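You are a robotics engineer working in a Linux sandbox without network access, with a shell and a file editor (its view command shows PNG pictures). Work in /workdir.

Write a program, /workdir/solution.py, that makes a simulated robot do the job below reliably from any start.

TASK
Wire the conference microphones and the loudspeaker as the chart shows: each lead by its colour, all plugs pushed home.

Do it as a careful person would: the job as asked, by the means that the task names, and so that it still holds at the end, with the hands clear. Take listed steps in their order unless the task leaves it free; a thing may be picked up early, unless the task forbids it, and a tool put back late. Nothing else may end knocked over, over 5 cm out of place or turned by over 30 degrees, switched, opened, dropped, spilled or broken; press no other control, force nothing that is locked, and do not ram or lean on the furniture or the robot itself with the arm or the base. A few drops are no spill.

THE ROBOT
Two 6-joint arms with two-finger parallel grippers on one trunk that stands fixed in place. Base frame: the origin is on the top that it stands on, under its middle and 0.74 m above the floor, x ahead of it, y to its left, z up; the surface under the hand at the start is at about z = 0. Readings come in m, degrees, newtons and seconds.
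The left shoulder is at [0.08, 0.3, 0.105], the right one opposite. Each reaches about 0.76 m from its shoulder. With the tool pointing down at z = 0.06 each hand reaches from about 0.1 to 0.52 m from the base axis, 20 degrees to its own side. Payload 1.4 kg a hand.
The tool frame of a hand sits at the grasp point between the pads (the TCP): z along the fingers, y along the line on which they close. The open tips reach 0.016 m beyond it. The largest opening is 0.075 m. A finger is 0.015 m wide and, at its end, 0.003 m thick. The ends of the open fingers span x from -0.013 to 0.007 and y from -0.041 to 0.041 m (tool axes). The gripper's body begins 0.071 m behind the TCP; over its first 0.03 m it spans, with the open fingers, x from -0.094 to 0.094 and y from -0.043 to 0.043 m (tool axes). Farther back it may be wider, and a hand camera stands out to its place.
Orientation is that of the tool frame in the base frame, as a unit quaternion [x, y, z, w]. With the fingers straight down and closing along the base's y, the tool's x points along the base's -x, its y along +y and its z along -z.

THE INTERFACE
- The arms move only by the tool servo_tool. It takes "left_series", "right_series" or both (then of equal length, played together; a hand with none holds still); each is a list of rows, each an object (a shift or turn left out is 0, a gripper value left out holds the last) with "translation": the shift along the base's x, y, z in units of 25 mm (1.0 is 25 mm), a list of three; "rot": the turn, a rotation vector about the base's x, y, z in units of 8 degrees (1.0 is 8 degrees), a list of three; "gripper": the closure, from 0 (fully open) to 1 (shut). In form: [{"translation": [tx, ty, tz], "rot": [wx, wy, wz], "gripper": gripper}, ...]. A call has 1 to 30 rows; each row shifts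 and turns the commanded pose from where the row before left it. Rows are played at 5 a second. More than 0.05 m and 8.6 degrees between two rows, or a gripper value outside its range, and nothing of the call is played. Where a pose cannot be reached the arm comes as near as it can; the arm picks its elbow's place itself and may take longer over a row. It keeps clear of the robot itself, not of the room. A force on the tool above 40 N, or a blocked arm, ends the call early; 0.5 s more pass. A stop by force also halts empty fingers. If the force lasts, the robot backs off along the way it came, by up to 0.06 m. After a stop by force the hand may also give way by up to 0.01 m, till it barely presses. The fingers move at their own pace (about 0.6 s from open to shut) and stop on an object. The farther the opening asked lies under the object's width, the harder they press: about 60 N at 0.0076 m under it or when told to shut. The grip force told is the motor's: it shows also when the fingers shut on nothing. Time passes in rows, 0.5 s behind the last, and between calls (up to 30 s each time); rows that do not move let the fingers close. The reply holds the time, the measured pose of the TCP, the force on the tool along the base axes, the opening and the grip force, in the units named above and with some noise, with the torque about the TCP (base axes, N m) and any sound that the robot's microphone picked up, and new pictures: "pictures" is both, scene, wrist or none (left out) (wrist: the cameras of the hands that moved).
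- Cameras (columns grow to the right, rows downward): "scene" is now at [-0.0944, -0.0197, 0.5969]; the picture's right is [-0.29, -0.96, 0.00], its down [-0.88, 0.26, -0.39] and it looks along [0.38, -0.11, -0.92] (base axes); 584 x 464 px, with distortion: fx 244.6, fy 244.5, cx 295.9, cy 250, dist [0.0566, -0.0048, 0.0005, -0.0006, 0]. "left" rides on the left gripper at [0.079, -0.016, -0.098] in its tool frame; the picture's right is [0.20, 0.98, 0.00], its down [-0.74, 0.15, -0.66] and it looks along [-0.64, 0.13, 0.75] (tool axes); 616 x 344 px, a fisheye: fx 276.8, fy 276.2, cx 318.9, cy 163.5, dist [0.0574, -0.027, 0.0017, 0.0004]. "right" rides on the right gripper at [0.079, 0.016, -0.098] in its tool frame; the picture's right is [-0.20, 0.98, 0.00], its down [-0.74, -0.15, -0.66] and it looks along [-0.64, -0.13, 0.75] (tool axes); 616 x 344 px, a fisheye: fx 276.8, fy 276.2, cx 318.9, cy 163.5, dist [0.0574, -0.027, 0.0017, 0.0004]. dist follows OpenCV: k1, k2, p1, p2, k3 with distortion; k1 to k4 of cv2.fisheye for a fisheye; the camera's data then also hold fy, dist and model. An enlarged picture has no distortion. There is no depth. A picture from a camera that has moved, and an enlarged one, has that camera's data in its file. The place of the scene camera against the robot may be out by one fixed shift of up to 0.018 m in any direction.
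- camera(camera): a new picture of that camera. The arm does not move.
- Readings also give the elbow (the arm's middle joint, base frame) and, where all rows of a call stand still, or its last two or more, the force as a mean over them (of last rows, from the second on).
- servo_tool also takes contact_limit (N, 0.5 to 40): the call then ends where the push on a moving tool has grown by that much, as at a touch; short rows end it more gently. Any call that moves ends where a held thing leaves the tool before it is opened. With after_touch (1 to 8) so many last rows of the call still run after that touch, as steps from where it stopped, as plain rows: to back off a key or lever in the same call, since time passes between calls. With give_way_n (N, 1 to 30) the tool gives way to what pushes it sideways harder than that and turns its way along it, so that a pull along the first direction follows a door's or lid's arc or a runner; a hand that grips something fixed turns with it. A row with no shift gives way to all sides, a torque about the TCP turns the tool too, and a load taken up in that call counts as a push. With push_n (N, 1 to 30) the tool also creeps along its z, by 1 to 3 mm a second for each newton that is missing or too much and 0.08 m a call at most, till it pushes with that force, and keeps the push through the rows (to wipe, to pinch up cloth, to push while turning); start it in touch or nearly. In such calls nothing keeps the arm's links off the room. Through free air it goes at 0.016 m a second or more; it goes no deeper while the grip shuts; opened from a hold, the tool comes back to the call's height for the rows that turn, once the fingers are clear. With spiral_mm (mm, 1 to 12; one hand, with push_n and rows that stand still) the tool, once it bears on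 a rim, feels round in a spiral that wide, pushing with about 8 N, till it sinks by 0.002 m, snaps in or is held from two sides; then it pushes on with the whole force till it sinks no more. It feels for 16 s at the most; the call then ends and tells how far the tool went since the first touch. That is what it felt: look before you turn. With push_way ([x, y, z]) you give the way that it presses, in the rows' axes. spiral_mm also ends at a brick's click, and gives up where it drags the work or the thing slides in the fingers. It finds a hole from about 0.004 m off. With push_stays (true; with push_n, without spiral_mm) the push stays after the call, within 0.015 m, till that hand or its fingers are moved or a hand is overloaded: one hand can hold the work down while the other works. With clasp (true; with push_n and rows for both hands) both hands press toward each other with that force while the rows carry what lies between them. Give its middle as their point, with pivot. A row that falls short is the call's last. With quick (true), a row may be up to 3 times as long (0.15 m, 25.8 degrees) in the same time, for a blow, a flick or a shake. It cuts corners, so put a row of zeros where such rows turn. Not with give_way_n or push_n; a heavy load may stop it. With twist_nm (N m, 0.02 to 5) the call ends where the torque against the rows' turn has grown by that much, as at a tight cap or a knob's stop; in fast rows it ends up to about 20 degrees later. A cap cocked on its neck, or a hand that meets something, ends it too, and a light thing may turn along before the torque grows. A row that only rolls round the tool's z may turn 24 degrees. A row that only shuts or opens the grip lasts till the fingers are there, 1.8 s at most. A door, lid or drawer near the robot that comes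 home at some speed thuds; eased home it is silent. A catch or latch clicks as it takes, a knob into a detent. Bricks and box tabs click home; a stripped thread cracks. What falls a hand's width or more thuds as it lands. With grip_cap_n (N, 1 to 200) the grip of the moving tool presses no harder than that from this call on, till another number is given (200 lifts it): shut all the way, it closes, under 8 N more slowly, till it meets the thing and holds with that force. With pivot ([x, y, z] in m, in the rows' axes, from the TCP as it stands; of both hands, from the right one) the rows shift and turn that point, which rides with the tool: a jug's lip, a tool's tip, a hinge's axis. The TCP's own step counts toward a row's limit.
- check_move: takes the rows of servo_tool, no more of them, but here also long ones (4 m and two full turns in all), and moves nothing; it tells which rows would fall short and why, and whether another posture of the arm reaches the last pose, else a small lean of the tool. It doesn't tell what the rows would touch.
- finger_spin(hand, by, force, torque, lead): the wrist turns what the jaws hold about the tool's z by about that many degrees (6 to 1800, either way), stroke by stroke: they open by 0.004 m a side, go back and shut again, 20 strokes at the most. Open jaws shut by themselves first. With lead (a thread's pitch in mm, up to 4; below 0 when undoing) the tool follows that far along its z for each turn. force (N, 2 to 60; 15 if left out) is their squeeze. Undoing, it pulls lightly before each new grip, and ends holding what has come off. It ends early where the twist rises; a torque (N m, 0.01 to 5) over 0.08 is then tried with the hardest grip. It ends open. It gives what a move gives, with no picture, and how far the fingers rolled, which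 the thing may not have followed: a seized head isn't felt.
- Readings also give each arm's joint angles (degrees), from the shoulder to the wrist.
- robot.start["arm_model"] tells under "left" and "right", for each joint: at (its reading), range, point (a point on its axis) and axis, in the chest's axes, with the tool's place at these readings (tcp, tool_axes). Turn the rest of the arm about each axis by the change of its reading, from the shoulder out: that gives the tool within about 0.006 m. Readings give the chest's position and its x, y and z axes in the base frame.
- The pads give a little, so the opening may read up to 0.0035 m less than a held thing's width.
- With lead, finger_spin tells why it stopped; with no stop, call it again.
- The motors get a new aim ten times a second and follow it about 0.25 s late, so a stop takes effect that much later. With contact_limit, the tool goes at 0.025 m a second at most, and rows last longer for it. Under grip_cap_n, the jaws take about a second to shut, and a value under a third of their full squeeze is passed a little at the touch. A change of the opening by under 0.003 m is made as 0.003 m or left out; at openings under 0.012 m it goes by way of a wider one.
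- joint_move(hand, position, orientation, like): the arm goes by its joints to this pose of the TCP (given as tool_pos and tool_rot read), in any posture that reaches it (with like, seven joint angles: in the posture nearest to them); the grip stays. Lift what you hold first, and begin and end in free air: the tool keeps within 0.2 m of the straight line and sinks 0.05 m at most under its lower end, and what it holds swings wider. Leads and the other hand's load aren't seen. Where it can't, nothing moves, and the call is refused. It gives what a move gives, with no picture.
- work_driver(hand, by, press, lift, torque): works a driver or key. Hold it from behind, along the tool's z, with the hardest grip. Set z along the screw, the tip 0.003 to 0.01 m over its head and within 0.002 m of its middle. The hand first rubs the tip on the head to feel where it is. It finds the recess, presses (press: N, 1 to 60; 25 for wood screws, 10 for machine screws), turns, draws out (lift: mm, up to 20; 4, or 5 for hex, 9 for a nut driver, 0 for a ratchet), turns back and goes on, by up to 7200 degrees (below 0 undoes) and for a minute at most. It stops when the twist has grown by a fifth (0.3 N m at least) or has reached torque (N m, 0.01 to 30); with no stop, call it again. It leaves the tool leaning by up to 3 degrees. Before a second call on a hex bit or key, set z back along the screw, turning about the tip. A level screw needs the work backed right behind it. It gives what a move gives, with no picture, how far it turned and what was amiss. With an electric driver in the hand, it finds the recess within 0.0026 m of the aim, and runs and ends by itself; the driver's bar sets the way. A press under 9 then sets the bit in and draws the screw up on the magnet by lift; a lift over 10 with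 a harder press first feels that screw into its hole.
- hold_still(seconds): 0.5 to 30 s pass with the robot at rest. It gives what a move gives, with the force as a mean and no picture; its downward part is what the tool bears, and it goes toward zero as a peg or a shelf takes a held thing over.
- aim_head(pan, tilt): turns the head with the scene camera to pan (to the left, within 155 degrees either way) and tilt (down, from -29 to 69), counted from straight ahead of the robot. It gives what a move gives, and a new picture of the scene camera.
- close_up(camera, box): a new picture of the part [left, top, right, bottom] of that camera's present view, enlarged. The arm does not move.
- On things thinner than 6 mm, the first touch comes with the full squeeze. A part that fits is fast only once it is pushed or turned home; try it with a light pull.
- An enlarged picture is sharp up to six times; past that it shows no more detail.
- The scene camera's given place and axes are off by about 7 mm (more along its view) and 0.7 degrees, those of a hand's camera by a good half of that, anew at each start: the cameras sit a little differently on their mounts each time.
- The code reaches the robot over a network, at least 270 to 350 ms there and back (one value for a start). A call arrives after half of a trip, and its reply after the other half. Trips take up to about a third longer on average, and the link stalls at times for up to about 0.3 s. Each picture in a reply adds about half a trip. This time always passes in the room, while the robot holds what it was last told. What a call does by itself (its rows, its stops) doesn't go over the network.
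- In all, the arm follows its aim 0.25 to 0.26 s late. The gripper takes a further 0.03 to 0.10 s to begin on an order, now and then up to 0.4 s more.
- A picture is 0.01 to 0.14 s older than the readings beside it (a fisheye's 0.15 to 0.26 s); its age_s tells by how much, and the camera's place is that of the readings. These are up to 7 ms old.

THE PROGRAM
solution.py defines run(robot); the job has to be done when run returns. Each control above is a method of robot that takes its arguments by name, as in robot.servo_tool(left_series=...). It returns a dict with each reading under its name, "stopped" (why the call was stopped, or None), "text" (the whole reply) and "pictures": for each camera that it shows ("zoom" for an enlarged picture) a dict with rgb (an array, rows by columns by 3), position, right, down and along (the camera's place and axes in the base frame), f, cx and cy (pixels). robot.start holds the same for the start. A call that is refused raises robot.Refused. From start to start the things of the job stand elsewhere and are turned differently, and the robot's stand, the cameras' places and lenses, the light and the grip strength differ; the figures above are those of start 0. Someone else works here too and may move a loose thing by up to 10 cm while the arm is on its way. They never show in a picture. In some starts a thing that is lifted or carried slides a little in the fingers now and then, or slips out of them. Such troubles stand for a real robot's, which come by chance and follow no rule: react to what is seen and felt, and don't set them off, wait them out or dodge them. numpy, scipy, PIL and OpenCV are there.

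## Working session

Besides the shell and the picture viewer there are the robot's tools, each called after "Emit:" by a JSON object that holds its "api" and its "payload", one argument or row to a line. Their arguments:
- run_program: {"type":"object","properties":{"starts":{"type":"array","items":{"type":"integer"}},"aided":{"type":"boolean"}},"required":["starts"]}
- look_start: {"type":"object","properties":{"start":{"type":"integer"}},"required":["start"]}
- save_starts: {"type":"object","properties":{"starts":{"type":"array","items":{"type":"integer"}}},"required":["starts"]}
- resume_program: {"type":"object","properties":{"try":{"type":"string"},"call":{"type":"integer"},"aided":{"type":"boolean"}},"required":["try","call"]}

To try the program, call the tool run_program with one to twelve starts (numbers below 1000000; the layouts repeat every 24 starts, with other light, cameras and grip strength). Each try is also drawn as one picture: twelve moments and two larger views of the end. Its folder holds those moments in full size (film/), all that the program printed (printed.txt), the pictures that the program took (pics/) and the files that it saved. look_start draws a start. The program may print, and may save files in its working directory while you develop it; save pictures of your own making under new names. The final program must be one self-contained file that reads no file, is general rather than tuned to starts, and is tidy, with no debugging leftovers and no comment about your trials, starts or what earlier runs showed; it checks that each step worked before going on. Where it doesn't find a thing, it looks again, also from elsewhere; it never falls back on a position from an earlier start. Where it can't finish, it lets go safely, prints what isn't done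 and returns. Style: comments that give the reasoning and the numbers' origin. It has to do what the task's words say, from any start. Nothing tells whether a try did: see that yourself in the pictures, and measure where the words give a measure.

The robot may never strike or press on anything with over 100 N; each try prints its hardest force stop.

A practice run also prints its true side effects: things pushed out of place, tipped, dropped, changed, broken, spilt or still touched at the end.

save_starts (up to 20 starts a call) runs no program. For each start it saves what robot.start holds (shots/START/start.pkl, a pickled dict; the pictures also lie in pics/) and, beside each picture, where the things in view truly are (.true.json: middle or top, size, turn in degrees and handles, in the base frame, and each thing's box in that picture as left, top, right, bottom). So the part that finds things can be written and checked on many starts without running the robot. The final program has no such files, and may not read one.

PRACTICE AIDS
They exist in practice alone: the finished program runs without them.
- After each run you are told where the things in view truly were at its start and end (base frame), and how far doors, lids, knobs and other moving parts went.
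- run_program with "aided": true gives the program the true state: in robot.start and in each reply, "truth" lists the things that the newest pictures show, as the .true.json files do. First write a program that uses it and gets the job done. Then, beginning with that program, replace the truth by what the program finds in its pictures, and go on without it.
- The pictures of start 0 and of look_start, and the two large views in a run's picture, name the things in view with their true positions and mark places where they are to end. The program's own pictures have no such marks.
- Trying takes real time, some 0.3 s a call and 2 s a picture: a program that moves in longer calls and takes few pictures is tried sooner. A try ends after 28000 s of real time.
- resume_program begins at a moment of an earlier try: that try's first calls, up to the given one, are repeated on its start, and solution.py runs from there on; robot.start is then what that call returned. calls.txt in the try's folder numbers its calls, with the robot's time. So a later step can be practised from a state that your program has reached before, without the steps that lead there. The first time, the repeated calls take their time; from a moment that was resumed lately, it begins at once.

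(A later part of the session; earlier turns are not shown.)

```bash
cd /workdir; cat src/00_head.py src/10_arm.py src/20_rig.py
```

```text
"""Wire the conference set as its chart shows.

The plugs lie flat on the table and have to go into their sockets nose down, their wide side
running from front to back.  A hand that has picked a plug off the table cannot hold it so without
its wrist meeting the goosenecks, so both hands work on each lead.  One of them (the worker) does
the plugging, and the other (the helper) holds plugs by the nose for it:

    1. one plug is picked up and passed to and fro, till the worker has it from behind;
    2. the worker lifts the lead clear of the others and lays it out straight;
    3. the helper picks up the other plug and carries it along;
    4. the worker comes at the first socket from the front and pushes its plug home;
    5. it takes the other plug from the helper and pushes that home too.

The arms' readings are off by millimetres and degrees, and a socket leaves half a millimetre of
play.  The head camera therefore only says roughly where things are.  Each grip and each insertion
is steered by the hand's own camera, which sees the fingers and the goal in one picture.

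Lengths are in metres, angles in radians, poses are 4 x 4 matrices in the base frame.
"""
import itertools
from collections import Counter
from contextlib import suppress
from copy import copy
from dataclasses import dataclass, replace
from functools import partial, reduce

import cv2
import numpy as np
from scipy import ndimage
from scipy.optimize import least_squares
from scipy.sparse.csgraph import dijkstra
from scipy.spatial import ConvexHull, cKDTree
from scipy.spatial.transform import Rotation

MM = 1e-3
DEG = np.pi / 180
X, Y, Z = 0, 1, 2
UP = np.array([0.0, 0.0, 1.0])
HANDS = ("left", "right")
OTHER = {"left": "right", "right": "left"}
RANDOM = np.random.default_rng(0)


class Setback(Exception):
    """A step did not work; the caller tidies up and tries again."""


def persist(step, *arguments, tries=3, recover=lambda: None):
    """Try a step till it works, but only so often."""
    for _ in range(tries - 1):
        with suppress(Setback):
            return step(*arguments)
        recover()
    return step(*arguments)


# ------------------------------------------------------------------------------------------------
# Poses.  Where it makes sense these take arrays, so that many poses are worked out at once.
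# ------------------------------------------------------------------------------------------------

def turn(axis, angle):
    """A turn about the X, Y or Z axis."""
    pose = np.tile(np.eye(4), np.shape(angle) + (1, 1))
    i, j = (axis + 1) % 3, (axis + 2) % 3
    pose[..., i, i] = pose[..., j, j] = np.cos(angle)
    pose[..., j, i] = np.sin(angle)
    pose[..., i, j] = -np.sin(angle)
    return pose


def shift(x=0.0, y=0.0, z=0.0):
    vector = np.stack(np.broadcast_arrays(x, y, z), -1)
    pose = np.tile(np.eye(4), vector.shape[:-1] + (1, 1))
    pose[..., :3, 3] = vector
    return pose


def inverse(pose):
    return np.linalg.inv(pose)


def place(pose, points):
    """Points given in the frame `pose`, in the frame that `pose` is given in."""
    points = np.asarray(points, float)
    if points.ndim == 1:
        return pose[..., :3, :3] @ points + pose[..., :3, 3]
    return points @ np.swapaxes(pose[..., :3, :3], -1, -2) + pose[..., None, :3, 3]


def from_vector(vector):
    """The pose for six numbers: a shift and a rotation vector."""
    pose = shift(*vector[:3])
    pose[:3, :3] = Rotation.from_rotvec(vector[3:]).as_matrix()
    return pose


def to_vector(pose):
    return np.r_[pose[:3, 3], Rotation.from_matrix(pose[:3, :3]).as_rotvec()]


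def gap(pose, other):
    """The distance and the angle between two poses."""
    vector = to_vector(inverse(pose) @ other)
    return length(vector[:3]), length(vector[3:])


def heading(pose):
    """Which way a pose's x axis points, seen from above."""
    return np.arctan2(pose[..., Y, X], pose[..., X, X])


def wrap(angle):
    return (angle + np.pi) % (2 * np.pi) - np.pi


def length(vectors):
    return np.linalg.norm(vectors, axis=-1)


def ramp(value, low, high):
    """0 at `low`, 1 at `high`, level beyond them."""
    return np.clip((value - low) / (high - low), 0, 1)


def choices(*values):
    """All combinations of some values, as one array for each."""
    return np.array(list(itertools.product(*values)), float).T


def grid(xs, ys, zs):
    """All points with these coordinates; a single number adds no dimension."""
    return np.squeeze(np.stack(np.meshgrid(xs, ys, zs, indexing="ij"), -1))
# ------------------------------------------------------------------------------------------------
# The arms' geometry.  Lengths and joint ranges are those of robot.start["arm_model"], restated for
# six angles: base yaw, shoulder, elbow and wrist pitch, wrist sway, roll about the fingers.
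# ------------------------------------------------------------------------------------------------

ARM_BASE = {"left": np.array([0.06, 0.3, 0.105]), "right": np.array([0.06, -0.3, 0.105])}
SWAY, ROLL = 4, 5
SHOULDER, UPPER_ARM, FOREARM, WRIST_LINK = 0.02, 0.264, 0.25224, 0.074
FOREARM_BEND = 13.76 * DEG
WRIST_TO_TOOL = turn(Y, np.pi) @ shift(0.044, 0, 0.1663)
JOINT_LOW = np.array([-148, -88, 20, -88, -88, -118]) * DEG  # the elbow is kept short of straight
JOINT_HIGH = np.array([148, 118, 175, 88, 88, 118]) * DEG


def links(hand, q):
    """The frames of the six links, each with its origin on its joint's axis, and of the tool."""
    q = np.moveaxis(q, -1, 0)
    steps = [shift(*ARM_BASE[hand]) @ turn(Z, q[0]),
             shift(x=SHOULDER) @ turn(Y, q[1]),
             shift(z=UPPER_ARM) @ turn(Y, q[2] - FOREARM_BEND),
             shift(z=FOREARM) @ turn(Y, q[3] + FOREARM_BEND - np.pi),
             shift(z=-WRIST_LINK) @ turn(X, q[4]),
             turn(Z, q[5]),
             WRIST_TO_TOOL]
    return list(itertools.accumulate(steps, np.matmul))


def tool_pose(hand, q):
    return links(hand, q)[-1]


def joints_for(hand, tool):
    """The joint angles for a tool pose, elbow up.  Out of reach, the elbow comes out straight."""
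    wrist = tool @ inverse(WRIST_TO_TOOL)
    x, y, z = np.moveaxis(wrist[..., :3, 3] - ARM_BASE[hand], -1, 0)
    yaw = np.arctan2(y, x)
    axes = turn(Z, -yaw) @ wrist
    pitch = np.arctan2(axes[..., X, Z], axes[..., Z, Z])
    sway = np.arcsin(np.clip(-axes[..., Y, Z], -1, 1))
    roll = np.arctan2(axes[..., Y, X], axes[..., Y, Y])
    out = np.hypot(x, y) - SHOULDER + WRIST_LINK * np.sin(pitch)
    up = z + WRIST_LINK * np.cos(pitch)
    cosine = (out ** 2 + up ** 2 - UPPER_ARM ** 2 - FOREARM ** 2) / (2 * UPPER_ARM * FOREARM)
    bend = np.arccos(np.clip(cosine, -1, 1))
    shoulder = np.arctan2(out, up) - np.arctan2(FOREARM * np.sin(bend),
                                                UPPER_ARM + FOREARM * np.cos(bend))
    elbow = bend + FOREARM_BEND
    return np.stack([yaw, shoulder, elbow, wrap(pitch + np.pi - shoulder - elbow), sway, roll], -1)


def joint_room(q):
    """How far the nearest joint is from the end of its range."""
    return np.minimum(q - JOINT_LOW, JOINT_HIGH - q).min(-1)


def nearest_joints(hand, tool):
    """Joint angles for a tool pose; near the end of a joint's range the tool may have to lean."""
    low, high = JOINT_LOW + 2 * DEG, JOINT_HIGH - 2 * DEG
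    result = least_squares(lambda q: to_vector(inverse(tool) @ tool_pose(hand, q))
                           / np.repeat([3 * MM, 15 * DEG], 3),
                           np.clip(joints_for(hand, tool), low, high), bounds=(low, high))
    if length(result.fun) > 1:
        raise Setback(f"the {hand} arm does not reach")
    return result.x


def jacobian(hand, q, point):
    """How a point that rides on the tool shifts (3 rows) and turns (3 rows) with each joint."""
    frames = np.array(links(hand, q)[:6])
    axes = frames[range(6), :3, [Z, Y, Y, Y, X, Z]]
    return np.hstack([np.cross(axes, point - frames[:, :3, 3]), axes]).T


# The arm's bulk as balls (x, y, z, radius in mm) by link: the hand from the robot's description,
# the rest as measured in the head camera's pictures.
ARM_BALLS = {
    0: [(0, 0, 0, 60)],
    1: [(0, 0, z, 48) for z in (60, 130, 200, 264)],
    2: [(-35, 0, 60, 48), (-30, 0, 110, 42), (-20, 0, 160, 40), (-10, 0, 210, 40)],
    3: [(0, 0, 0, 46), (35, 0, -35, 36), (38, 0, -74, 38)],
}
HAND_BALLS = np.array([(-44, 0, -166, 38), (-44, 0, -125, 36), (87, 0, -107, 32), (50, 0, -115, 16),
                       (15, 0, -120, 18), (-85, -20, -72, 20), (-85, 20, -72, 20)]
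                      + [(x, y, -88, 22) for x in (-76, -44, -12) for y in (-25, 25)]) * MM
# A finger is a wedge; y counts outward from its pad.  Its edge on the camera's side runs along the
# tool's z, the other slants back at 45 degrees.
FINGER_BALLS = np.array([(3, 1.5, 14, 2), (-4, 1.5, 14, 2), (2, 2.5, 7, 3), (-9, 2.5, 7, 3),
                         (1, 4, -3, 4.5), (-17, 4, -3, 4.5), (0, 5, -16, 6), (-14, 5, -16, 6),
                         (-28, 5, -16, 6), (-4, 6, -34, 10), (-38, 6, -32, 10), (-8, 9, -56, 14),
                         (-48, 9, -50, 14), (-66, 10, -66, 14)]) * MM
FINGER_CORNERS = np.array([(x, y, z) for xs, ys, z in (((-5, 5), (0, 3), 16),
                                                       ((-80, 7), (0, 24), -71))
                           for x in xs for y in ys]) * MM
TIPS = shift(z=0.016)  # the middle between the fingertips
NO_LOAD = np.zeros((0, 4))


def fingers(points, opening):
    """Points on one finger, as they lie on each of the two in the tool frame."""
    return [(points[:, :3] + [0, opening / 2, 0]) * [1, side, 1] for side in (1, -1)]


def hand_balls(opening, load=NO_LOAD):
    """The centres (in the tool frame) and radii of the balls for a hand and what it holds."""
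    balls = np.vstack([HAND_BALLS, load] + [np.c_[finger, FINGER_BALLS[:, 3]]
                                            for finger in fingers(FINGER_BALLS, opening)])
    return balls[:, :3], balls[:, 3]


def arm_balls(hand, q, opening, load=NO_LOAD):
    """The same for a whole arm, in the base frame."""
    frames = links(hand, q)
    groups = [(frames[link], np.array(balls)[:, :3] * MM, np.array(balls)[:, 3] * MM)
              for link, balls in ARM_BALLS.items()] + [(frames[-1], *hand_balls(opening, load))]
    return (np.concatenate([place(frame, centres) for frame, centres, _ in groups], -2),
            np.concatenate([radii for _, _, radii in groups]))


def line_distance(points, start, end):
    """How far points lie from the stretch between two others."""
    start, way = start[..., None, :], (end - start)[..., None, :]
    share = np.clip(((points - start) * way).sum(-1) / (way ** 2).sum(-1), 0, 1)
    return length(points - start - share[..., None] * way)


def line_clearance(tool, start, end):
    """How far a gripper's body and its camera keep from the stretch between two points."""
    return (line_distance(place(tool, HAND_BALLS[:, :3]), start, end) - HAND_BALLS[:, 3]).min(-1)


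def foot_clearance(tool):
    """The robot keeps its hands 0.075 m from the axes of the arms' feet."""
    return np.min([line_clearance(tool, base * [1, 1, 0], base) - 0.075
                   for base in ARM_BASE.values()], 0)


def ball_clearance(balls, others):
    """The narrowest gap between two sets of balls."""
    (a, a_radii), (b, b_radii) = balls, others
    square = ((a ** 2).sum(-1)[..., :, None] + (b ** 2).sum(-1)[..., None, :]
              - 2 * a @ np.swapaxes(b, -1, -2))
    return (np.sqrt(np.abs(square)) - a_radii[..., :, None] - b_radii[..., None, :]).min((-1, -2))


def box_distance(points, pose, half):
    """How far points lie outside a box (below 0: inside)."""
    beyond = np.abs(place(inverse(pose), points)) - half
    return length(np.maximum(beyond, 0)) + np.minimum(beyond.max(-1), 0)
# ------------------------------------------------------------------------------------------------
# Driving the arms
# ------------------------------------------------------------------------------------------------

FULL_OPENING = 0.075
ROW_SHIFT, ROW_TURN = 0.025, 8 * DEG  # the units of servo_tool's rows
LONGEST_ROW = (0.048, 8.4 * DEG)
# Measured on the arms: a sliding joint trails its command by this much, through friction ...
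JOINT_LAG = np.array([0.45, 1.35, 1.05, 1.05, 1.25, 0.75]) * DEG
# ... and a blocked one presses with this many N m for each radian that the command lies ahead.
JOINT_STIFFNESS = np.array([80, 80, 80, 10, 10, 10])


class Rig:
    """The robot with its latest readings, and the joint angles that each arm was last told."""

    def __init__(self, robot):
        self.robot = robot
        self.reading = robot.start
        self.cameras = dict(robot.start["pictures"])
        self.told = {hand: self.joints(hand) for hand in HANDS}
        self.snaps = self.pops = 0  # how often a plug has been heard to go home, and to come out
        self.lag = dict.fromkeys(HANDS, JOINT_LAG)
        self.load = {hand: NO_LOAD for hand in HANDS}  # balls in the tool frame
        self.mount = {hand: inverse(self.tool(hand)) @ View(self.cameras[hand]).pose
                      for hand in HANDS}  # the hand cameras' poses in their tool frames

    def call(self, control, **arguments):
        try:
            reply = getattr(self.robot, control)(**arguments)
        except self.robot.Refused as refusal:
            raise Setback(f"{control} was refused: {refusal}") from refusal
        if "left_tool_pos" in reply:
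            self.reading = reply
        self.cameras.update(reply["pictures"])
        heard = str(reply.get("heard"))
        self.snaps += "snap" in heard or "click" in heard
        self.pops += "pop" in heard
        return reply

    def tool(self, hand):
        pose = shift(*self.reading[hand + "_tool_pos"])
        pose[:3, :3] = Rotation.from_quat(self.reading[hand + "_tool_rot"]).as_matrix()
        return pose

    def joints(self, hand):
        """Worked out from the tool's pose, which is read more finely than the angles are."""
        return joints_for(hand, self.tool(hand))

    def opening(self, hand):
        return self.reading[hand + "_opening"]

    def grips(self, hand):
        """Whether the jaws squeeze something other than each other."""
        return self.reading[hand + "_finger_force"] > 15 and self.opening(hand) > 2 * MM

    def force(self, hand):
        return np.array(self.reading[hand + "_force"])

    def touches(self, hand):
        """In free air, the joints' friction shows as up to some 8 N."""
        return length(self.force(hand)) > 10

    def balls(self, hand, q=None):
        """An arm's bulk with what it holds, as it stands or at other joint angles."""
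        q = self.joints(hand) if q is None else q
        return arm_balls(hand, q, self.opening(hand), self.load[hand])

    def finger_solids(self, hand, tool=None):
        tool = self.tool(hand) if tool is None else tool
        return [place(tool, finger) for finger in fingers(FINGER_CORNERS, self.opening(hand))]

    def rows(self, hand, commands):
        """servo_tool's rows for joint angles: one for each, or more where it would be too long."""
        poses = [tool_pose(hand, self.told[hand])]
        for q in np.clip(commands, JOINT_LOW, JOINT_HIGH):
            for count in itertools.count(2):
                steps = tool_pose(hand, np.linspace(self.told[hand], q, count))
                if np.all(np.array([gap(a, b) for a, b in zip(steps, steps[1:])]) < LONGEST_ROW):
                    break
            poses += list(steps[1:])
            self.told[hand] = q
        return [{"translation": ((b - a)[:3, 3] / ROW_SHIFT).tolist(),
                 "rot": (to_vector(b @ inverse(a))[3:] / ROW_TURN).tolist()}
                for a, b in zip(poses, poses[1:])]

    def play(self, commands, opening=None):
        """Send joint angles (by hand).

        The robot aims an arm that it has cut short at where it stands.  It does so without telling
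        after a peak of force behind the last row.  Then a command that is far ahead, which would
        show as a press of 8 N or more, leaves only the joints' friction.
        """
        series = {hand + "_series": self.rows(hand, each) for hand, each in commands.items()}
        count = max(map(len, series.values()))
        for rows in series.values():
            rows += [{"translation": [0, 0, 0]}] * (count - len(rows))
            if opening is not None:
                rows[0]["gripper"] = 1 - opening / FULL_OPENING
        for first in range(0, count, 30):
            reply = self.call("servo_tool", **{name: rows[first:first + 30]
                                               for name, rows in series.items()})
            trouble = reply["stopped"] or " ".join(name for name in reply if "out of reach" in name)
            if trouble:
                self.told.update((hand, self.joints(hand)) for hand in commands)
                raise Setback(trouble)
        for hand in commands:
            if tool_distance(self.told[hand], self.joints(hand)) > 0.08 and self.force(hand)[Z] < 5.5:
                self.told[hand] = self.joints(hand)

    def ways(self, hand, path):
        """Which way (-1, 0, 1) each joint turns in each step of a path."""
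        steps = np.diff(np.vstack([self.joints(hand), path]), axis=0)
        return np.where(np.abs(steps) > 0.01 * DEG, np.sign(steps), 0)

    def follow(self, paths, opening=None):
        """Move through free air along paths of joint angles (by hand), a row for each step.

        Each joint's command leads by its lag.  At the end the lead is taken back: the joint stays
        where friction holds it, without creeping on.  What is then still missing corrects the lag,
        and the record of what the arm was told, which drifts as the rows add up.
        """
        ways = {hand: self.ways(hand, path) for hand, path in paths.items()}
        leading = {hand: paths[hand] + ways[hand] * self.lag[hand] for hand in paths}
        self.play({hand: [*q, q[-1], q[-1], paths[hand][-1]] for hand, q in leading.items()}, opening)
        for hand, path in paths.items():
            missing = (path[-1] - self.joints(hand)) * (not self.touches(hand))
            self.told[hand] = self.told[hand] - 0.4 * np.clip(missing, -2 * DEG, 2 * DEG)
            lag = self.lag[hand] + 0.4 * ways[hand][-1] * np.clip(missing, -0.3 * DEG, 0.3 * DEG)
            self.lag[hand] = np.clip(lag, 0.4 * JOINT_LAG, 1.6 * JOINT_LAG)

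    def visit(self, hand, stops, pace=0.03, opening=None):
        """Go from one set of joint angles to the next, without regard to the room."""
        legs = zip([self.joints(hand), *stops], stops)
        self.follow({hand: np.vstack([joint_line(*leg, pace) for leg in legs])}, opening)

    def glide(self, hand, goal, pace=0.012, opening=None):
        """Take the tool straight to a pose, by `pace` metres a row at most."""
        start = self.tool(hand)
        vector = to_vector(inverse(start) @ tool_pose(hand, nearest_joints(hand, goal)))
        count = int(max(length(vector[:3]) / pace, length(vector[3:]) / (5 * DEG))) + 1
        tools = np.array([start @ from_vector(vector * (k + 1) / count) for k in range(count)])
        self.follow({hand: np.clip(joints_for(hand, tools), JOINT_LOW, JOINT_HIGH)}, opening)

    def grip(self, hand, opening):
        """Open or shut the fingers; gives the opening that they come to."""
        self.play({hand: [self.told[hand]] * 2}, opening)
        return self.opening(hand)

    def stroke(self, hand, tools, point, forces):
        """Move through tool poses, a row for each, while a point on the tool presses with forces."""
        path = joints_for(hand, tools)
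        commands = path + self.ways(hand, path) * self.lag[hand]
        commands += [force_lead(hand, q, point, force) for q, force in zip(path, forces)]
        self.play({hand: [*commands, commands[-1], commands[-1]]})

    def press(self, hand, point, force, like):
        """Press down with a point on the tool, and turn about it till the tool stands `like` a pose.

        The robot takes an arm for blocked once a joint is 14 degrees behind its command, as the
        wrist of a leaning hand soon is.  Pushing a little along the lean takes load off the wrist.
        """
        q, tool = self.joints(hand), self.tool(hand)
        goal = joints_for(hand, shift(*place(tool, point) - place(like, point)) @ like)
        along = np.outer(np.linspace(0, 0.7, 36), tool[:3, Z] * [1, 1, 0])
        options = (goal + self.ways(hand, goal) * self.lag[hand]
                   + force_lead(hand, goal, point, force * (along - UP)))
        strain = np.abs(options - (q + goal) / 2).max(1)
        command = options[np.maximum(strain, 12.5 * DEG).argmin()]
        self.play({hand: [*np.linspace(self.told[hand], command, 4)[1:], *[command] * 3]})

    def relax(self, hand):
        self.play({hand: np.linspace(self.told[hand], self.joints(hand), 3)[1:]})


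def force_lead(hand, q, point, force):
    """How far the joints' commands must lie ahead for a point (tool frame) to exert a force."""
    return force @ jacobian(hand, q, place(tool_pose(hand, q), point))[:3] / JOINT_STIFFNESS


def tool_distance(q, other):
    """How far apart the tool is in two postures of one arm; the two arms are alike."""
    return length((tool_pose("left", q) - tool_pose("left", other))[..., :3, 3])


def joint_line(start, goal, pace, pace_angle=7 * DEG):
    """Even steps from some joint angles (of one arm or of both) to others, without the first."""
    probe = np.linspace(start, goal, 9)
    distance = tool_distance(probe[1:], probe[:-1]).sum(0).max()
    count = int(max(distance / pace, np.abs(goal - start).max() / pace_angle)) + 1
    return np.linspace(start, goal, count + 1)[1:]
```

```bash
cd /workdir; cat src/60_bench.py src/70_plan.py
```

```text
# ------------------------------------------------------------------------------------------------
# What stands on the table, and ways for the arms between it
# ------------------------------------------------------------------------------------------------

# In a unit's frame: a microphone's gooseneck with its head, as balls, and the loudspeaker's tower.
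GOOSENECK = np.array([(77, 0, z, 7) for z in range(5, 120, 16)]
                     + [(72, 0, 135, 7), (66, 0, 152, 7), (56, 0, 178, 16)]) * MM
TOWER = np.array([(32, -52, 0), (92, 52, 110)]) * MM
# In the base frame: the head's mast, with the room round it that the robot keeps its arms out of.
MAST = np.array([(-0.15, -0.07, 0), (0.05, 0.07, 0.5)])
# A plug that is home, in its socket's frame: nose down, its y toward the front.
SEATED = shift(z=PLUG_FACE) @ turn(Y, 90 * DEG) @ turn(X, -90 * DEG)


def box(pose, corners):
    """The middle and the half sizes of a box between two corners."""
    low, high = np.asarray(corners)
    return pose @ shift(*(low + high) / 2), (high - low) / 2


class Bench:
    """The things that the arms have to keep clear of."""

    def __init__(self):
        self.units = make_units()
        self.head_fix = np.eye(4)  # the head camera's error, as far as it is known
        self.row = None  # a frame on the table under the middle of the units, x toward the chart
        self.plugged = {}  # (unit, socket) -> colour
        self.rises = {}  # by how much those plugs seem to stand too high
        self.found_home = {}  # those that a hand has found home -> the pops heard till then
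        self.leads = dict.fromkeys(COLOURS, np.zeros((0, 3)))  # points on them where they lie about
        self.arms = []  # the balls of arms that stand in the way
        self.whim = 0  # chance in the plans' costs, so that a way that has failed is not tried for ever

    def vary(self):
        self.whim = min(self.whim + 1, 4)

    def beside(self, *arms):
        bench = copy(self)
        bench.arms = list(arms)
        return bench

    def socket(self, key):
        return self.units[key[0]].socket(key[1])

    def clutter(self, but=None):
        return np.vstack([spots for colour, spots in self.leads.items() if colour != but])

    def plug_bodies(self, unit):
        return [place(unit.socket(socket) @ SEATED, Plug(colour).body)
                for (name, socket), colour in self.plugged.items() if name == unit.name]

    def mark_row(self):
        spots = np.array([unit.pose[:3, 3] for unit in self.units.values()])
        along = np.linalg.svd(spots - spots.mean(0))[2][0]
        along *= np.sign(along @ sum(unit.pose[:3, Y] for unit in self.units.values()))
        self.row = shift(*spots.mean(0)[:2]) @ turn(Z, np.arctan2(-along[X], along[Y]))

    def correct(self, error):
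        """Shift all that the head camera has shown, and will show."""
        self.head_fix = shift(*error) @ self.head_fix
        for unit in self.units.values():
            unit.pose = shift(*error) @ unit.pose

    def casings(self):
        return [box(unit.pose, [(UNIT_FRONT, -unit.width / 2, -UNIT_HEIGHT),
                                (UNIT_BACK, unit.width / 2, 0)]) for unit in self.units.values()]

    def boxes(self):
        chart = box(self.row @ CHART_FOOT, [(0, -0.24, 0), (0.1, 0.25, 0.32)])
        wall = box(self.row, [(0.30, -2, 0), (1, 2, 2)])
        return self.casings() + [box(self.units["SPEAKER"].pose, TOWER), chart, wall,
                                 box(np.eye(4), MAST)]

    def balls(self):
        """The goosenecks, and the plugs that are in, with the upright part of their cables."""
        stub = np.array([(0, 0, z, 11) for z in (12, 30, 48)]) * MM
        groups = [(unit.pose, GOOSENECK) for unit in self.units.values() if "OUT" in unit.sockets]
        groups += [(self.socket(key), stub) for key in self.plugged]
        return (np.vstack([place(pose, balls[:, :3]) for pose, balls in groups]),
                np.concatenate([balls[:, 3] for _, balls in groups]))

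    def clearance(self, balls, table=True):
        """The narrowest gap between an arm's balls and the table with all that stands on it."""
        centres, radii = balls
        gaps = table * [centres[..., Z]] + [box_distance(centres, *each) for each in self.boxes()]
        return np.min([(np.min(gaps, 0) - radii).min(-1), ball_clearance(balls, self.balls())]
                      + [ball_clearance(balls, arm) - 0.02 for arm in self.arms], 0)


def rest_joints(yaw=0.0, out=0.22, height=0.33, pitch=50 * DEG):
    """An arm folded up over its base: above all on the table, and out of the head camera's way."""
    return joints_for("left", shift(*ARM_BASE["left"][:2]) @ turn(Z, yaw) @ shift(out, 0, height)
                      @ turn(Y, np.pi - pitch))


def plan_route(start, goal, room, pace):
    """A path for some arms along which `room` (their joint angles -> metres to spare) stays ample.

    It is the shortest way through some random postures between the two ends and raised arms;
    a leg is only checked once a shortest way would use it.
    """
    ends = np.array([start, goal])
    end_room = room(ends)
    high = rest_joints(out=np.array([0.22, 0.42]))
    for wanted, count, power in ((0.03, 120, 1), (0.02, 200, 1.4), (0.008, 400, 2)):
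        def free(q):  # near an end that has little room, less will have to do
            away = tool_distance(q[:, None], ends).mean(-1)
            return room(q) > np.minimum((end_room - 4 * MM + 0.1 * away).min(1), wanted)

        mix = RANDOM.dirichlet([0.6, 0.6, 0.25, 0.25], count * len(start) ** 2)
        nodes = np.tensordot(mix, np.broadcast_arrays(start, goal, *high), 1)
        nodes[..., 0] = mix[:, :2] @ ends[..., 0] / mix[:, :2].sum(1, keepdims=True)
        nodes += RANDOM.normal(size=nodes.shape) * RANDOM.uniform(0, 20 * DEG, (len(mix), 1, 1))
        nodes = np.vstack([ends, nodes[free(nodes) & (joint_room(nodes).min(-1) > 2 * DEG)][:count]])
        levers = [0.4, 0.4, 0.35, 0.25, 0.2, 0.08]  # of the joints, in metres
        weighted = (nodes * levers).reshape(len(nodes), -1)
        legs = length(weighted[:, None] - weighted) ** power + 0.01  # short legs are oftener free
        for _ in range(count):
            before = dijkstra(legs, indices=1, return_predecessors=True)[1]
            if before[0] < 0:
                break
            path, node = [], 0
            while node != 1:
                a, b = nodes[node], nodes[before[node]]
                if not free(joint_line(a, b, 0.012, 3 * DEG)).all():
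                    legs[node, before[node]] = legs[before[node], node] = 0
                    break
                path.append(joint_line(a, b, pace))
                node = before[node]
            else:
                return np.vstack(path)
    raise Setback("there is no free way for the arm")
# ------------------------------------------------------------------------------------------------
# Choosing grips and places.  Many choices are drawn up, each gets a cost, and the cheapest is taken.
# ------------------------------------------------------------------------------------------------

# From where a hand first looks, in its tool frame: the arms may be 0.03 m off, and against each
# other 0.045 m.  The shift to the camera's side keeps the goal near the middle of the picture.
STAND_OFF = shift(0.02, 0, -0.062)
LOOK_OPENING, NEAR_OPENING = 0.06, 0.034
SNUG_OPENING = 0.027  # leaves a cable that doubles back beside its plug outside the jaws
BETWEEN_ARMS = np.array([0.25, 0.0])  # where both hands reach best
# The way of a hand that lays a lead out: how far behind the place where the far plug is to end,
# and how high.  That plug hangs 0.3 m below the hand; it is set down, and then drawn straight.
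LAY_OUT = np.array([(-0.12, 0.37), (-0.08, 0.28), (0.05, 0.2), (0.17, 0.1), (0.29, 0.06)])
# Where the cable's curl is apt to leave that plug instead: so many mm further on, so many toward
# the robot, and turned toward it by so many degrees.
CURLS = np.array([(30, 45, 8), (-15, -15, -5), (-40, 50, 30), (-20, 115, 45), (-75, 30, 22)])
DETOUR = 14  # the cost of laying a plug down and picking it up again; an easy step costs 0 to 2
LINE_OF_SIGHT = np.array([-0.57, 0, 0.82])  # from a hand's camera to its fingertips
RETREAT = 0.15  # along the fingers from a plug that is in: out of any arch that its cable makes
# Plans stay this far inside the joints' ranges, to leave room for steering by sight.  A straight
# elbow and a wrist swayed by a right angle steer badly, so they get more.
SPARE_LOW, SPARE_HIGH = np.array([[6, 6, 22, 7, 14, 8], [6, 6, 6, 7, 14, 8]]) * DEG


def grasp(lean, along, depth):
    """The tool's pose in a plug's frame, the jaws closing along the plug's y.

    At a `lean` of 0 the fingers come straight down on the lying plug, the camera over its cable;
    at 90 degrees they come from behind, at -90 from the front.  The point `along` the plug's axis
    lies `depth` behind the middle of the fingertips.
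    """
    return shift(x=along) @ turn(Y, np.pi - lean) @ shift(z=depth) @ inverse(TIPS)


def plugging_grasp(pitch):
    """By the wide faces, so that the hand leans toward the front by `pitch` when the plug is in."""
    return turn(X, 90 * DEG) @ grasp(90 * DEG + pitch, 0, 6 * MM)


def nose_grasp(plug, lean):
    """By the nose, as deep as leaves the fingers' edges a little room before the plug's body."""
    grasps = grasp(lean, 0, 3 * MM * np.abs(np.cos(lean)))
    edges = place(grasps, np.array([(5, 0, 16), (-5, 0, 16), (-13, 0, 8)]) * MM)
    room = 7 * MM if plug.is_round else 4.5 * MM
    return shift(x=PLUG_FACE + room - edges[..., X].min(-1)) @ grasps


def improve(rough_costs, fine_costs, whim, middle, spread):
    """The lowest cost and its row of numbers, sought at random and then round the best ones.

    `fine_costs` take long to work out, and are only added where the rough ones leave a chance.
    """
    samples, costs = np.zeros((0, len(middle))), np.zeros(0)
    wave = RANDOM.normal(0, 0.7 / spread)
    for share in np.geomspace(0.6, 0.1, 7):
        if len(samples):
            new = RANDOM.normal(RANDOM.choice(samples, 600), share * spread)
        else:
            new = RANDOM.normal(middle, spread, (15000, len(middle)))
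        rough = rough_costs(new) + whim / 2 * np.sin((new - middle) @ wave)
        best = np.argsort(rough)[:min(np.isfinite(rough).sum(), 200 if len(samples) else 600)]
        if len(best):
            samples = np.vstack([samples, new[best]])
            costs = np.r_[costs, rough[best] + fine_costs(new[best])]
            best = np.argsort(costs)[:min(np.isfinite(costs).sum(), 12)]
            samples, costs = samples[best], costs[best]
    return (costs[0], samples[0]) if len(samples) else (np.inf, middle)


def posture_cost(hand, tools):
    q = joints_for(hand, tools)
    spare = np.minimum(q - JOINT_LOW - SPARE_LOW, JOINT_HIGH - SPARE_HIGH - q).min(-1)
    return np.where(spare > 0, 1 - ramp(spare, 0, 12 * DEG), np.inf)


def swollen(balls, points):
    """Balls that allow for a hand whose place at some point is known, but its turn only to 3°."""
    centres, radii = balls
    return centres, radii + 3 * DEG * length(centres - points[..., None, :])


def stand_cost(bench, hand, tools, opening, by_sight=False):
    """How awkward tool poses are; infinite where out of reach or too near to something.

    A hand that is steered `by_sight` of what stands on the table may come much nearer to it.  If
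    need be, a fingertip may slide down a casing's side.
    """
    costs = posture_cost(hand, tools)
    fine = np.isfinite(costs)
    balls = arm_balls(hand, joints_for(hand, tools[fine]), opening)
    if by_sight:
        balls = swollen(balls, (tools[fine] @ TIPS)[..., :3, 3])
    room = np.minimum(bench.clearance(balls, table=not by_sight) - (0 if by_sight else 0.015),
                      foot_clearance(tools[fine]) - 0.01)
    room[(balls[0][..., Z] < balls[1] - 2 * MM).any(-1)] = -1
    costs[fine] += np.interp(room / MM, [-3, 3, 20], [8, 1.5, 0], left=np.inf)
    return costs


def approach_cost(bench, hand, tools, opening, by_sight=False):
    """The cost of standing at tool poses and of coming to them along the fingers."""
    return (stand_cost(bench, hand, tools, opening, by_sight)
            + stand_cost(bench, hand, tools @ STAND_OFF, LOOK_OPENING, by_sight))


def clutter_distance(points, clutter):
    return cKDTree(clutter[:, :2]).query(points[..., :2])[0]


# -- picking up ----------------------------------------------------------------------------------

@dataclass
class Pick:
    cost: float
    hand: str
    part: str
    pose: np.ndarray  # of the plug
    grasp: np.ndarray
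    opening: float


def plan_pick(bench, hand, plug, pose, onward):
    """The best way for a hand to pick up a plug; `onward` gives the cost of going on with each part.

    On the body, leans round 20 degrees leave the nose free for the other hand; those round 165 are
    the same with the hand turned about.  On the nose, leans round -25 and 210 leave the body free.
    """
    ends = place(pose, [(PLUG_TAIL, 0, 0), (plug.tip, 0, 0)])
    clutter = bench.clutter()[line_distance(bench.clutter(), *ends) > 0.015]
    picks = []
    for part, opening in (("body", 34), ("body", 25), ("nose", 30), ("boot", 20)):
        if part not in onward:
            continue
        leans = ([*range(-40, 1, 8), *range(198, 231, 6)] if part == "nose"
                 else [*range(-30, 61, 10), *range(150, 211, 10)])
        quarter, tilt, lean = choices(range(4), range(-24, 25, 12), leans)
        if part == "nose":
            grasps = nose_grasp(plug, lean * DEG)
            costs = np.minimum(np.abs(lean + 25), np.abs(lean - 210)) / 10
        else:
            along = -20 if part == "boot" else -6 if plug.is_round else -3  # white must show well
            grasps = grasp(lean * DEG, along * MM, 3.5 * MM)
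            costs = (np.minimum(np.abs(lean - 20), np.abs(lean - 165) + 30) / 20
                     + 2 * plug.is_round * (lean < 10))
        grasps = turn(X, (90 * quarter + tilt) * DEG) @ grasps
        jaws = place(pose @ grasps, grid(0, np.linspace(-1, 1, 7) * opening / 2, 16) * MM)
        costs += (approach_cost(bench, hand, pose @ grasps, opening * MM, True) + onward[part]
                  + 4 * ramp(clutter_distance(jaws, clutter).min(1), 8 * MM, 2 * MM)
                  + np.abs(tilt) / 10 + (opening < 30) + bench.whim * RANDOM.random(len(lean)))
        picks.append(Pick(costs.min(), hand, part, pose, grasps[costs.argmin()], opening * MM))
    return cheapest(picks)


def off_table(plug, pose, hold, opening):
    """A grasp on a lying plug, turned about the fingertips and raised till it clears the table.

    The hand may lean 6 degrees more than is read, which brings the camera 0.014 m lower.
    """
    table = place(pose, plug.corners)[:, Z].min()
    holds = hold @ TIPS @ turn(Y, np.array(sorted(range(-20, 21), key=abs)) * DEG) @ inverse(TIPS)
    heights = (place(pose @ holds, HAND_BALLS[:, :3])[..., Z] - HAND_BALLS[:, 3]).min(1)
    tool = pose @ holds[np.minimum(heights - table, 0.014).argmax()]
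    lowest = place(tool, np.vstack(fingers(FINGER_CORNERS, opening)))[:, Z].min()
    return inverse(pose) @ shift(z=max(table + 1 * MM - lowest, 0)) @ tool


def cheapest(options):
    return min(options, key=lambda option: option.cost)


# -- plugging in ---------------------------------------------------------------------------------

def plugging_costs(bench, hand, plug, key, grasps):
    """The ways round that a plug may sit in a socket, and their costs (rows) for some grasps."""
    seats = SEATED @ turn(X, plug.alike * DEG)
    local = seats[:, None] @ grasps
    aside = np.abs(np.arctan2(local[..., Y, Z], local[..., X, Z])).ravel()
    tools = bench.socket(key) @ local.reshape(-1, 4, 4)
    above = shift(z=plug.tip - PLUG_FACE + 0.01) @ tools
    costs = (approach_cost(bench, hand, above, 2 * PLUG_RADIUS, True)
             + stand_cost(bench, hand, tools, 2 * PLUG_RADIUS, True)
             + np.where(aside < 55 * DEG, aside / (20 * DEG), np.inf))  # it steers by the label
    return seats, costs.reshape(len(seats), -1)


def plan_seat(bench, hand, plug, key, held):
    """The pose in a socket's frame in which a hand can put the plug that it holds."""
    seats, costs = plugging_costs(bench, hand, plug, key, inverse(held))
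    # With the plug further from the fingers' line, the camera would not see into the socket.
    if costs.min() == np.inf or not 0.3 < held[X, X] < 0.88 or held[Z, X] < 0:
        raise Setback(f"the {hand} hand cannot plug in with this grip")
    return seats[costs.argmin()]


def plan_plugging(bench, hand, plug, key):
    """The cost and the best grasp for plugging into a socket.

    The more the hand leans, the further it is from the goosenecks and the loudspeaker's tower, but
    the flatter is its camera's view of the socket.  A grasp may come out 3 degrees steeper.
    """
    pitches = np.arange(30, 55, 3)
    grasps = plugging_grasp(pitches * DEG)
    costs = plugging_costs(bench, hand, plug, key, grasps)[1].min(0) + (pitches - 30) / 5
    costs = (costs[1:] + costs[:-1]) / 2
    return costs.min(), grasps[1 + costs.argmin()]


def plan_waiting(bench, helper, held, key, work):
    """The tool pose in which the helper holds a lead's other plug while the worker is at `work`.

    That is well within the cable's reach, its tail toward the socket, and over the bare table.
    """
    worker, tail = OTHER[helper], place(bench.socket(key) @ SEATED, TAIL)
    crowded = bench.beside(*(arm_balls(worker, joints_for(worker, tool), NEAR_OPENING)
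                             for tool in work @ shift(z=np.linspace(0, -RETREAT, 3))))

    def tools_for(samples):
        x, y, z, yaw, pitch, roll = samples.T
        yaw = yaw + np.arctan2(y - ARM_BASE[helper][Y], x - ARM_BASE[helper][X])
        return shift(x, y, z) @ turn(Z, yaw) @ turn(Y, np.pi - pitch) @ turn(Z, roll)

    def rough_costs(samples):
        tools = tools_for(samples)
        poses = tools @ held
        way = place(poses, TAIL) - tail
        return (posture_cost(helper, tools) + np.abs(poses[:, Z, 3] - 0.09) / 0.04
                + np.interp(length(way), [0.12, 0.15, 0.2], [0, 1, 8], right=np.inf)
                - 1.5 * (poses[:, :3, X] * way).sum(1) / length(way)
                + 3 * ramp(way @ bench.row[:3, X], -0.08, -0.03)
                + 3 * ramp(line_clearance(work, tail, tail + way), 0.03, 0))

    def fine_costs(samples):
        return stand_cost(crowded, helper, tools_for(samples), 0.01)

    cost, best = improve(rough_costs, fine_costs, bench.whim,
                         np.r_[tail[:2] - 0.1 * bench.row[:2, X], 0.12, 0, 45 * DEG, 0],
                         np.r_[0.12, 0.15, 0.04, 25 * DEG, 25 * DEG, 60 * DEG])
    if cost == np.inf:
        raise Setback(f"the {helper} hand has no place to wait")
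    return tools_for(best)


# -- passing from hand to hand -------------------------------------------------------------------

def hands_clear(grasp_a, grasps_b):
    """Whether two hands on one plug keep clear of each other, either of them open."""
    def bulk(grasps, opening):
        centres, radii = hand_balls(opening)
        return swollen((place(grasps, centres), radii), np.zeros(3))

    return np.all([ball_clearance(bulk(grasp_a, a), bulk(grasps_b, b)) > -1 * MM
                   for a, b in ((0.016, NEAR_OPENING), (NEAR_OPENING, 0.008))], 0)


@dataclass
class Meeting:
    cost: float
    pose: np.ndarray = None  # of the plug
    grasps: dict = None  # by hand


def plan_meeting(bench, plug, worker, hold, vice, anchor, near):
    """Where the worker, with the grasp `hold`, and the helper, with `vice`, can share a plug.

    The plug stays about level with the worker above it: the cable then hangs down out of the way.
    Staying low and `near` where the lead lies disturbs it least.  If the cable is fast at an
    `anchor`, its length is a hard limit, and the worker's camera must not get behind it.  The
    cameras should look down on the bare table: a white plug hardly shows against the room, and the
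    units' white lettering can pass for it.
    """
    helper = OTHER[worker]
    vices = turn(X, plug.alike * DEG) @ vice
    vices = vices[hands_clear(hold, vices)]
    if not len(vices):
        return Meeting(np.inf)
    wrist_up = np.arctan2(-hold[Y, Z], -hold[Z, Z])

    def meetings(samples):
        side, x, y, z, yaw, dip, roll = samples.T
        # Halfway between straight across and straight at the helper's base suits both arms.
        yaw = yaw + np.arctan2(ARM_BASE[helper][Y] - y, (ARM_BASE[helper][X] - x) / 2)
        poses = shift(x, y, z) @ turn(Z, yaw) @ turn(Y, dip) @ turn(X, wrist_up + roll)
        return poses, {helper: vices[np.int_(side % 1 * len(vices))], worker: hold}

    def rough_costs(samples):
        poses, grasps = meetings(samples)
        costs = length(samples[:, 5:]) / (30 * DEG) + np.abs(poses[:, Z, 3] - 0.12) / 0.04
        for hand, each in grasps.items():
            tools = poses @ each
            sight = tools[:, :3, :3] @ LINE_OF_SIGHT
            costs += posture_cost(hand, tools) + ramp(sight[:, Z], -0.1, 0.5)
            if plug.colour == "white":
                beyond = place(inverse(bench.row), poses[:, :3, 3] + 0.08 * sight)[:, X]
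                costs += 4 * ramp(sight[:, Z], -0.7, 0) + ramp(beyond - UNIT_FRONT, -0.08, -0.02)
        if anchor is None:
            return costs + np.maximum(length(place(poses, TAIL) - near) - 0.14, 0) / 0.05
        cable = line_clearance(poses @ hold, poses[:, :3, 3], anchor)
        stretch = length(place(poses, TAIL) - anchor)
        marks = [0.05, 0.13, plug.leash - 0.02, plug.leash]
        return (costs + 5 * ramp(cable, 0.05, 0)
                + np.interp(stretch, marks, [2, 0, 1, 3], right=np.inf))

    def fine_costs(samples):
        poses, grasps = meetings(samples)
        return sum(approach_cost(bench, hand, poses @ each, NEAR_OPENING)
                   for hand, each in grasps.items())

    middle = BETWEEN_ARMS if anchor is None else (BETWEEN_ARMS + anchor[:2]) / 2
    cost, best = improve(rough_costs, fine_costs, bench.whim, np.r_[0, middle, 0.16, 0, 0, 0],
                         np.r_[0.5, 0.07, 0.09, 0.04, 35 * DEG, 22 * DEG, 35 * DEG])
    return Meeting(cost, *meetings(best))


def plan_regrip(bench, plug, worker, hold, final, anchor, near):
    """The meeting at which the helper takes a plug, so that it can give it back in a `final` grasp.

    The helper best comes in line with the nose and takes it by its narrow sides.  A round plug it
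    takes from any side, and then has to see its face: the worker's finger may hide the rest.
    """
    best = Meeting(np.inf)
    ways = ((0, -25), [0]) if plug.is_round else ((0, 35, -35, 60), (0, 1))
    for slant, quarter in itertools.product(*ways):
        cost = abs(slant) / 20 + quarter
        if cost + 4 < best.cost:  # else it could not be much better
            vice = turn(X, quarter * 90 * DEG) @ nose_grasp(plug, (slant - 90) * DEG)
            first, second = (plan_meeting(bench, plug, worker, each, vice, anchor, near)
                             for each in (hold, final))
            best = cheapest([best, replace(first, cost=cost + first.cost + second.cost)])
    return best


# -- laying down ---------------------------------------------------------------------------------

def lying_cost(bench, hand, poses, grasps):
    """How badly plugs lie for being picked up with one of some grasps."""
    ends = place(poses, [TAIL, -TAIL])
    costs = [approach_cost(bench, hand, poses @ each, NEAR_OPENING, True) for each in grasps]
    return (4 * ramp(bench.clearance((ends, np.zeros(2)), table=False), 0.06, 0.01)
            + np.minimum(np.min(costs, 0), DETOUR))


def plan_lay_down(bench, hand, plug, held, near, anchor=None):
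    """The tool pose that lays a held plug down near a point, so that it is easy to take again."""
    corners = np.vstack([place(held, plug.corners), *fingers(FINGER_CORNERS, NEAR_OPENING)])
    again = [grasp(20 * DEG, 0, 0), turn(X, np.pi) @ grasp(165 * DEG, 0, 0)]
    others = bench.clutter(but=plug.colour)

    def tools_for(samples):
        x, y, yaw, lean = samples.T
        tools = shift(x, y) @ turn(Z, yaw) @ turn(Y, np.pi - lean)
        return shift(z=3 * MM - place(tools, corners)[..., Z].min(-1)) @ tools

    def rough_costs(samples):
        tools = tools_for(samples)
        poses = tools @ held
        costs = (length((poses[:, :3, 3] - near)[:, :2]) / 0.04 + 5 * np.abs(poses[:, Z, X])
                 + 4 * ramp(clutter_distance(poses[:, :3, 3], others), 0.05, 0.01)
                 + posture_cost(hand, tools) + 9 * ramp(np.abs(samples[:, 3]), 28 * DEG, 40 * DEG))
        if anchor is not None:  # the further from it, the less the cable lifts the plug's tail
            marks = [0.1, plug.leash - 0.03, plug.leash]
            costs += np.interp(length(place(poses, TAIL) - anchor), marks, [4, 0, 3], right=np.inf)
        return costs

    def fine_costs(samples):
        tools = tools_for(samples)
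        poses = tools @ held
        lying = shift(*poses[:, :2, 3].T, PLUG_RADIUS) @ turn(Z, heading(poses))
        return (approach_cost(bench, hand, shift(z=0.03) @ tools, NEAR_OPENING)
                + np.mean([lying_cost(bench, hand, lying @ turn(Z, spring * DEG), again)
                           for spring in (-25, 0, 25)], 0))  # it never lands just as it is meant to

    cost, best = improve(rough_costs, fine_costs, bench.whim, np.r_[near[:2], 0, 0],
                         np.r_[0.07, 0.07, 2, 25 * DEG])
    if cost == np.inf:
        raise Setback("there is no place to lay the plug down")
    return tools_for(best)


def plan_lay_out(bench, worker, plug, seen):
    """The tool poses by which the worker lays a lead out, and the pose that its far plug is meant
    to land in: on a clear spot, with the nose toward the helper.

    The hand goes across with its camera leading.  It leans well forward, so that the cable's curl
    lies down flat instead of arching up and rolling the far plug over.  While the grip stays the
    same, that plug will miss its landing pose much as it has been `seen` to do.
    """
    helper, others = OTHER[worker], bench.clutter(but=plug.colour)
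    crowded = bench.beside(arm_balls(worker, rest_joints(), 0))
    grasps = [turn(X, np.pi) @ nose_grasp(plug, 210 * DEG)]
    behind, heights = LAY_OUT.T[..., None]
    side = np.sign(ARM_BASE[helper][Y])

    def curled(rows):
        x, y, yaw = np.transpose(rows)
        return shift(x * MM, side * y * MM) @ turn(Z, side * yaw * DEG)

    curls = curled(CURLS)
    if seen:
        scatter = curled(0.4 * (CURLS[:4] - CURLS.mean(0)))
        curls = np.vstack([shift(*each[:2, 3]) @ scatter @ turn(Z, heading(each))
                           for each in seen[-2:]] + [curled([CURLS.mean(0)])])
        grasps += [nose_grasp(plug, -25 * DEG), *turn(X, np.array([-18, 18]) * DEG) @ grasps[0]]

    def landings(samples):
        x, y, yaw = np.transpose(samples)
        return shift(x, y, PLUG_RADIUS) @ turn(Z, side * 90 * DEG + heading(bench.row) / 2 + yaw)

    def ways(samples):
        poses = landings(samples)
        x, y, _ = np.moveaxis((poses @ shift(x=-behind))[..., :3, 3], -1, 0)
        yaw = np.arctan2(y - ARM_BASE[worker][Y], x - ARM_BASE[worker][X])
        pitch = np.interp(heights, (0.06, 0.34), (38, 60)) * DEG
        roll = np.clip(wrap(yaw[-1] - heading(poses)), -98 * DEG, 98 * DEG)
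        return shift(x, y, heights) @ turn(Z, yaw) @ turn(Y, np.pi - pitch) @ turn(Z, roll)

    def room(samples):  # between the cable and the units
        cable = place(inverse(bench.row) @ landings(samples), grid([0.04, -0.24], 0, 0))
        return UNIT_FRONT - cable[..., X].max(1)

    def rough_costs(samples):
        lying = landings(samples) @ curls[:, None]
        free = clutter_distance(place(lying, [TAIL / 2, (plug.tip, 0, 0)]), others).min(2)
        reach = np.min([posture_cost(helper, lying @ each) for each in grasps], 0)
        return (posture_cost(worker, ways(samples)).mean(0) + 8 * ramp(room(samples), 0.08, 0.02)
                + np.mean(6 * ramp(free, 0.04, 0.01) + np.isinf(reach), 0))

    def fine_costs(samples):
        daring = np.abs(samples[:, 2]) / (20 * DEG) + 4 * ramp(room(samples), 0.14, 0.08)
        return (sum(stand_cost(bench, worker, tools, 2 * PLUG_RADIUS) for tools in ways(samples))
                + np.mean([lying_cost(crowded, helper, landings(samples) @ each, grasps)
                           for each in curls], 0) + (0.4 if seen else 1) * daring)

    cost, best = improve(rough_costs, fine_costs, bench.whim, np.r_[BETWEEN_ARMS, 0],
                         np.r_[0.05, 0.11, 18 * DEG])
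    if cost == np.inf or len(seen) > 1 and cost > 0.85 * DETOUR:
        raise Setback("there is no place to lay the lead out with this grip")
    return ways([best])[:, 0], landings(best)


def plan_turn_about(bench, hand, start, goal, sways):
    """The postures by which a hand with a plug gets from one posture's roll to another's.

    It rolls with the fingers straight down, and then `sways` them toward its camera.
    """
    yaws, outs = choices(np.arange(-60, 61, 10) * DEG, (0.22, 0.25, 0.28))
    sways = -np.sign(goal[ROLL]) * np.r_[0, 0, 0, sways] * DEG
    postures = np.tile(rest_joints(yaws, outs, 0.11, 0), (len(sways), 1, 1))
    postures[..., ROLL] = np.interp(range(len(sways)), (0, 2), (start[ROLL], goal[ROLL]))[:, None]
    postures[..., SWAY] = sways[:, None]
    room = bench.clearance(arm_balls(hand, postures, NEAR_OPENING)).min(0)
    way = tool_distance(postures[0], start) + tool_distance(postures[-1], goal)
    return postures[:, np.argmin(way + ramp(room, 0.05, -0.05))]
```

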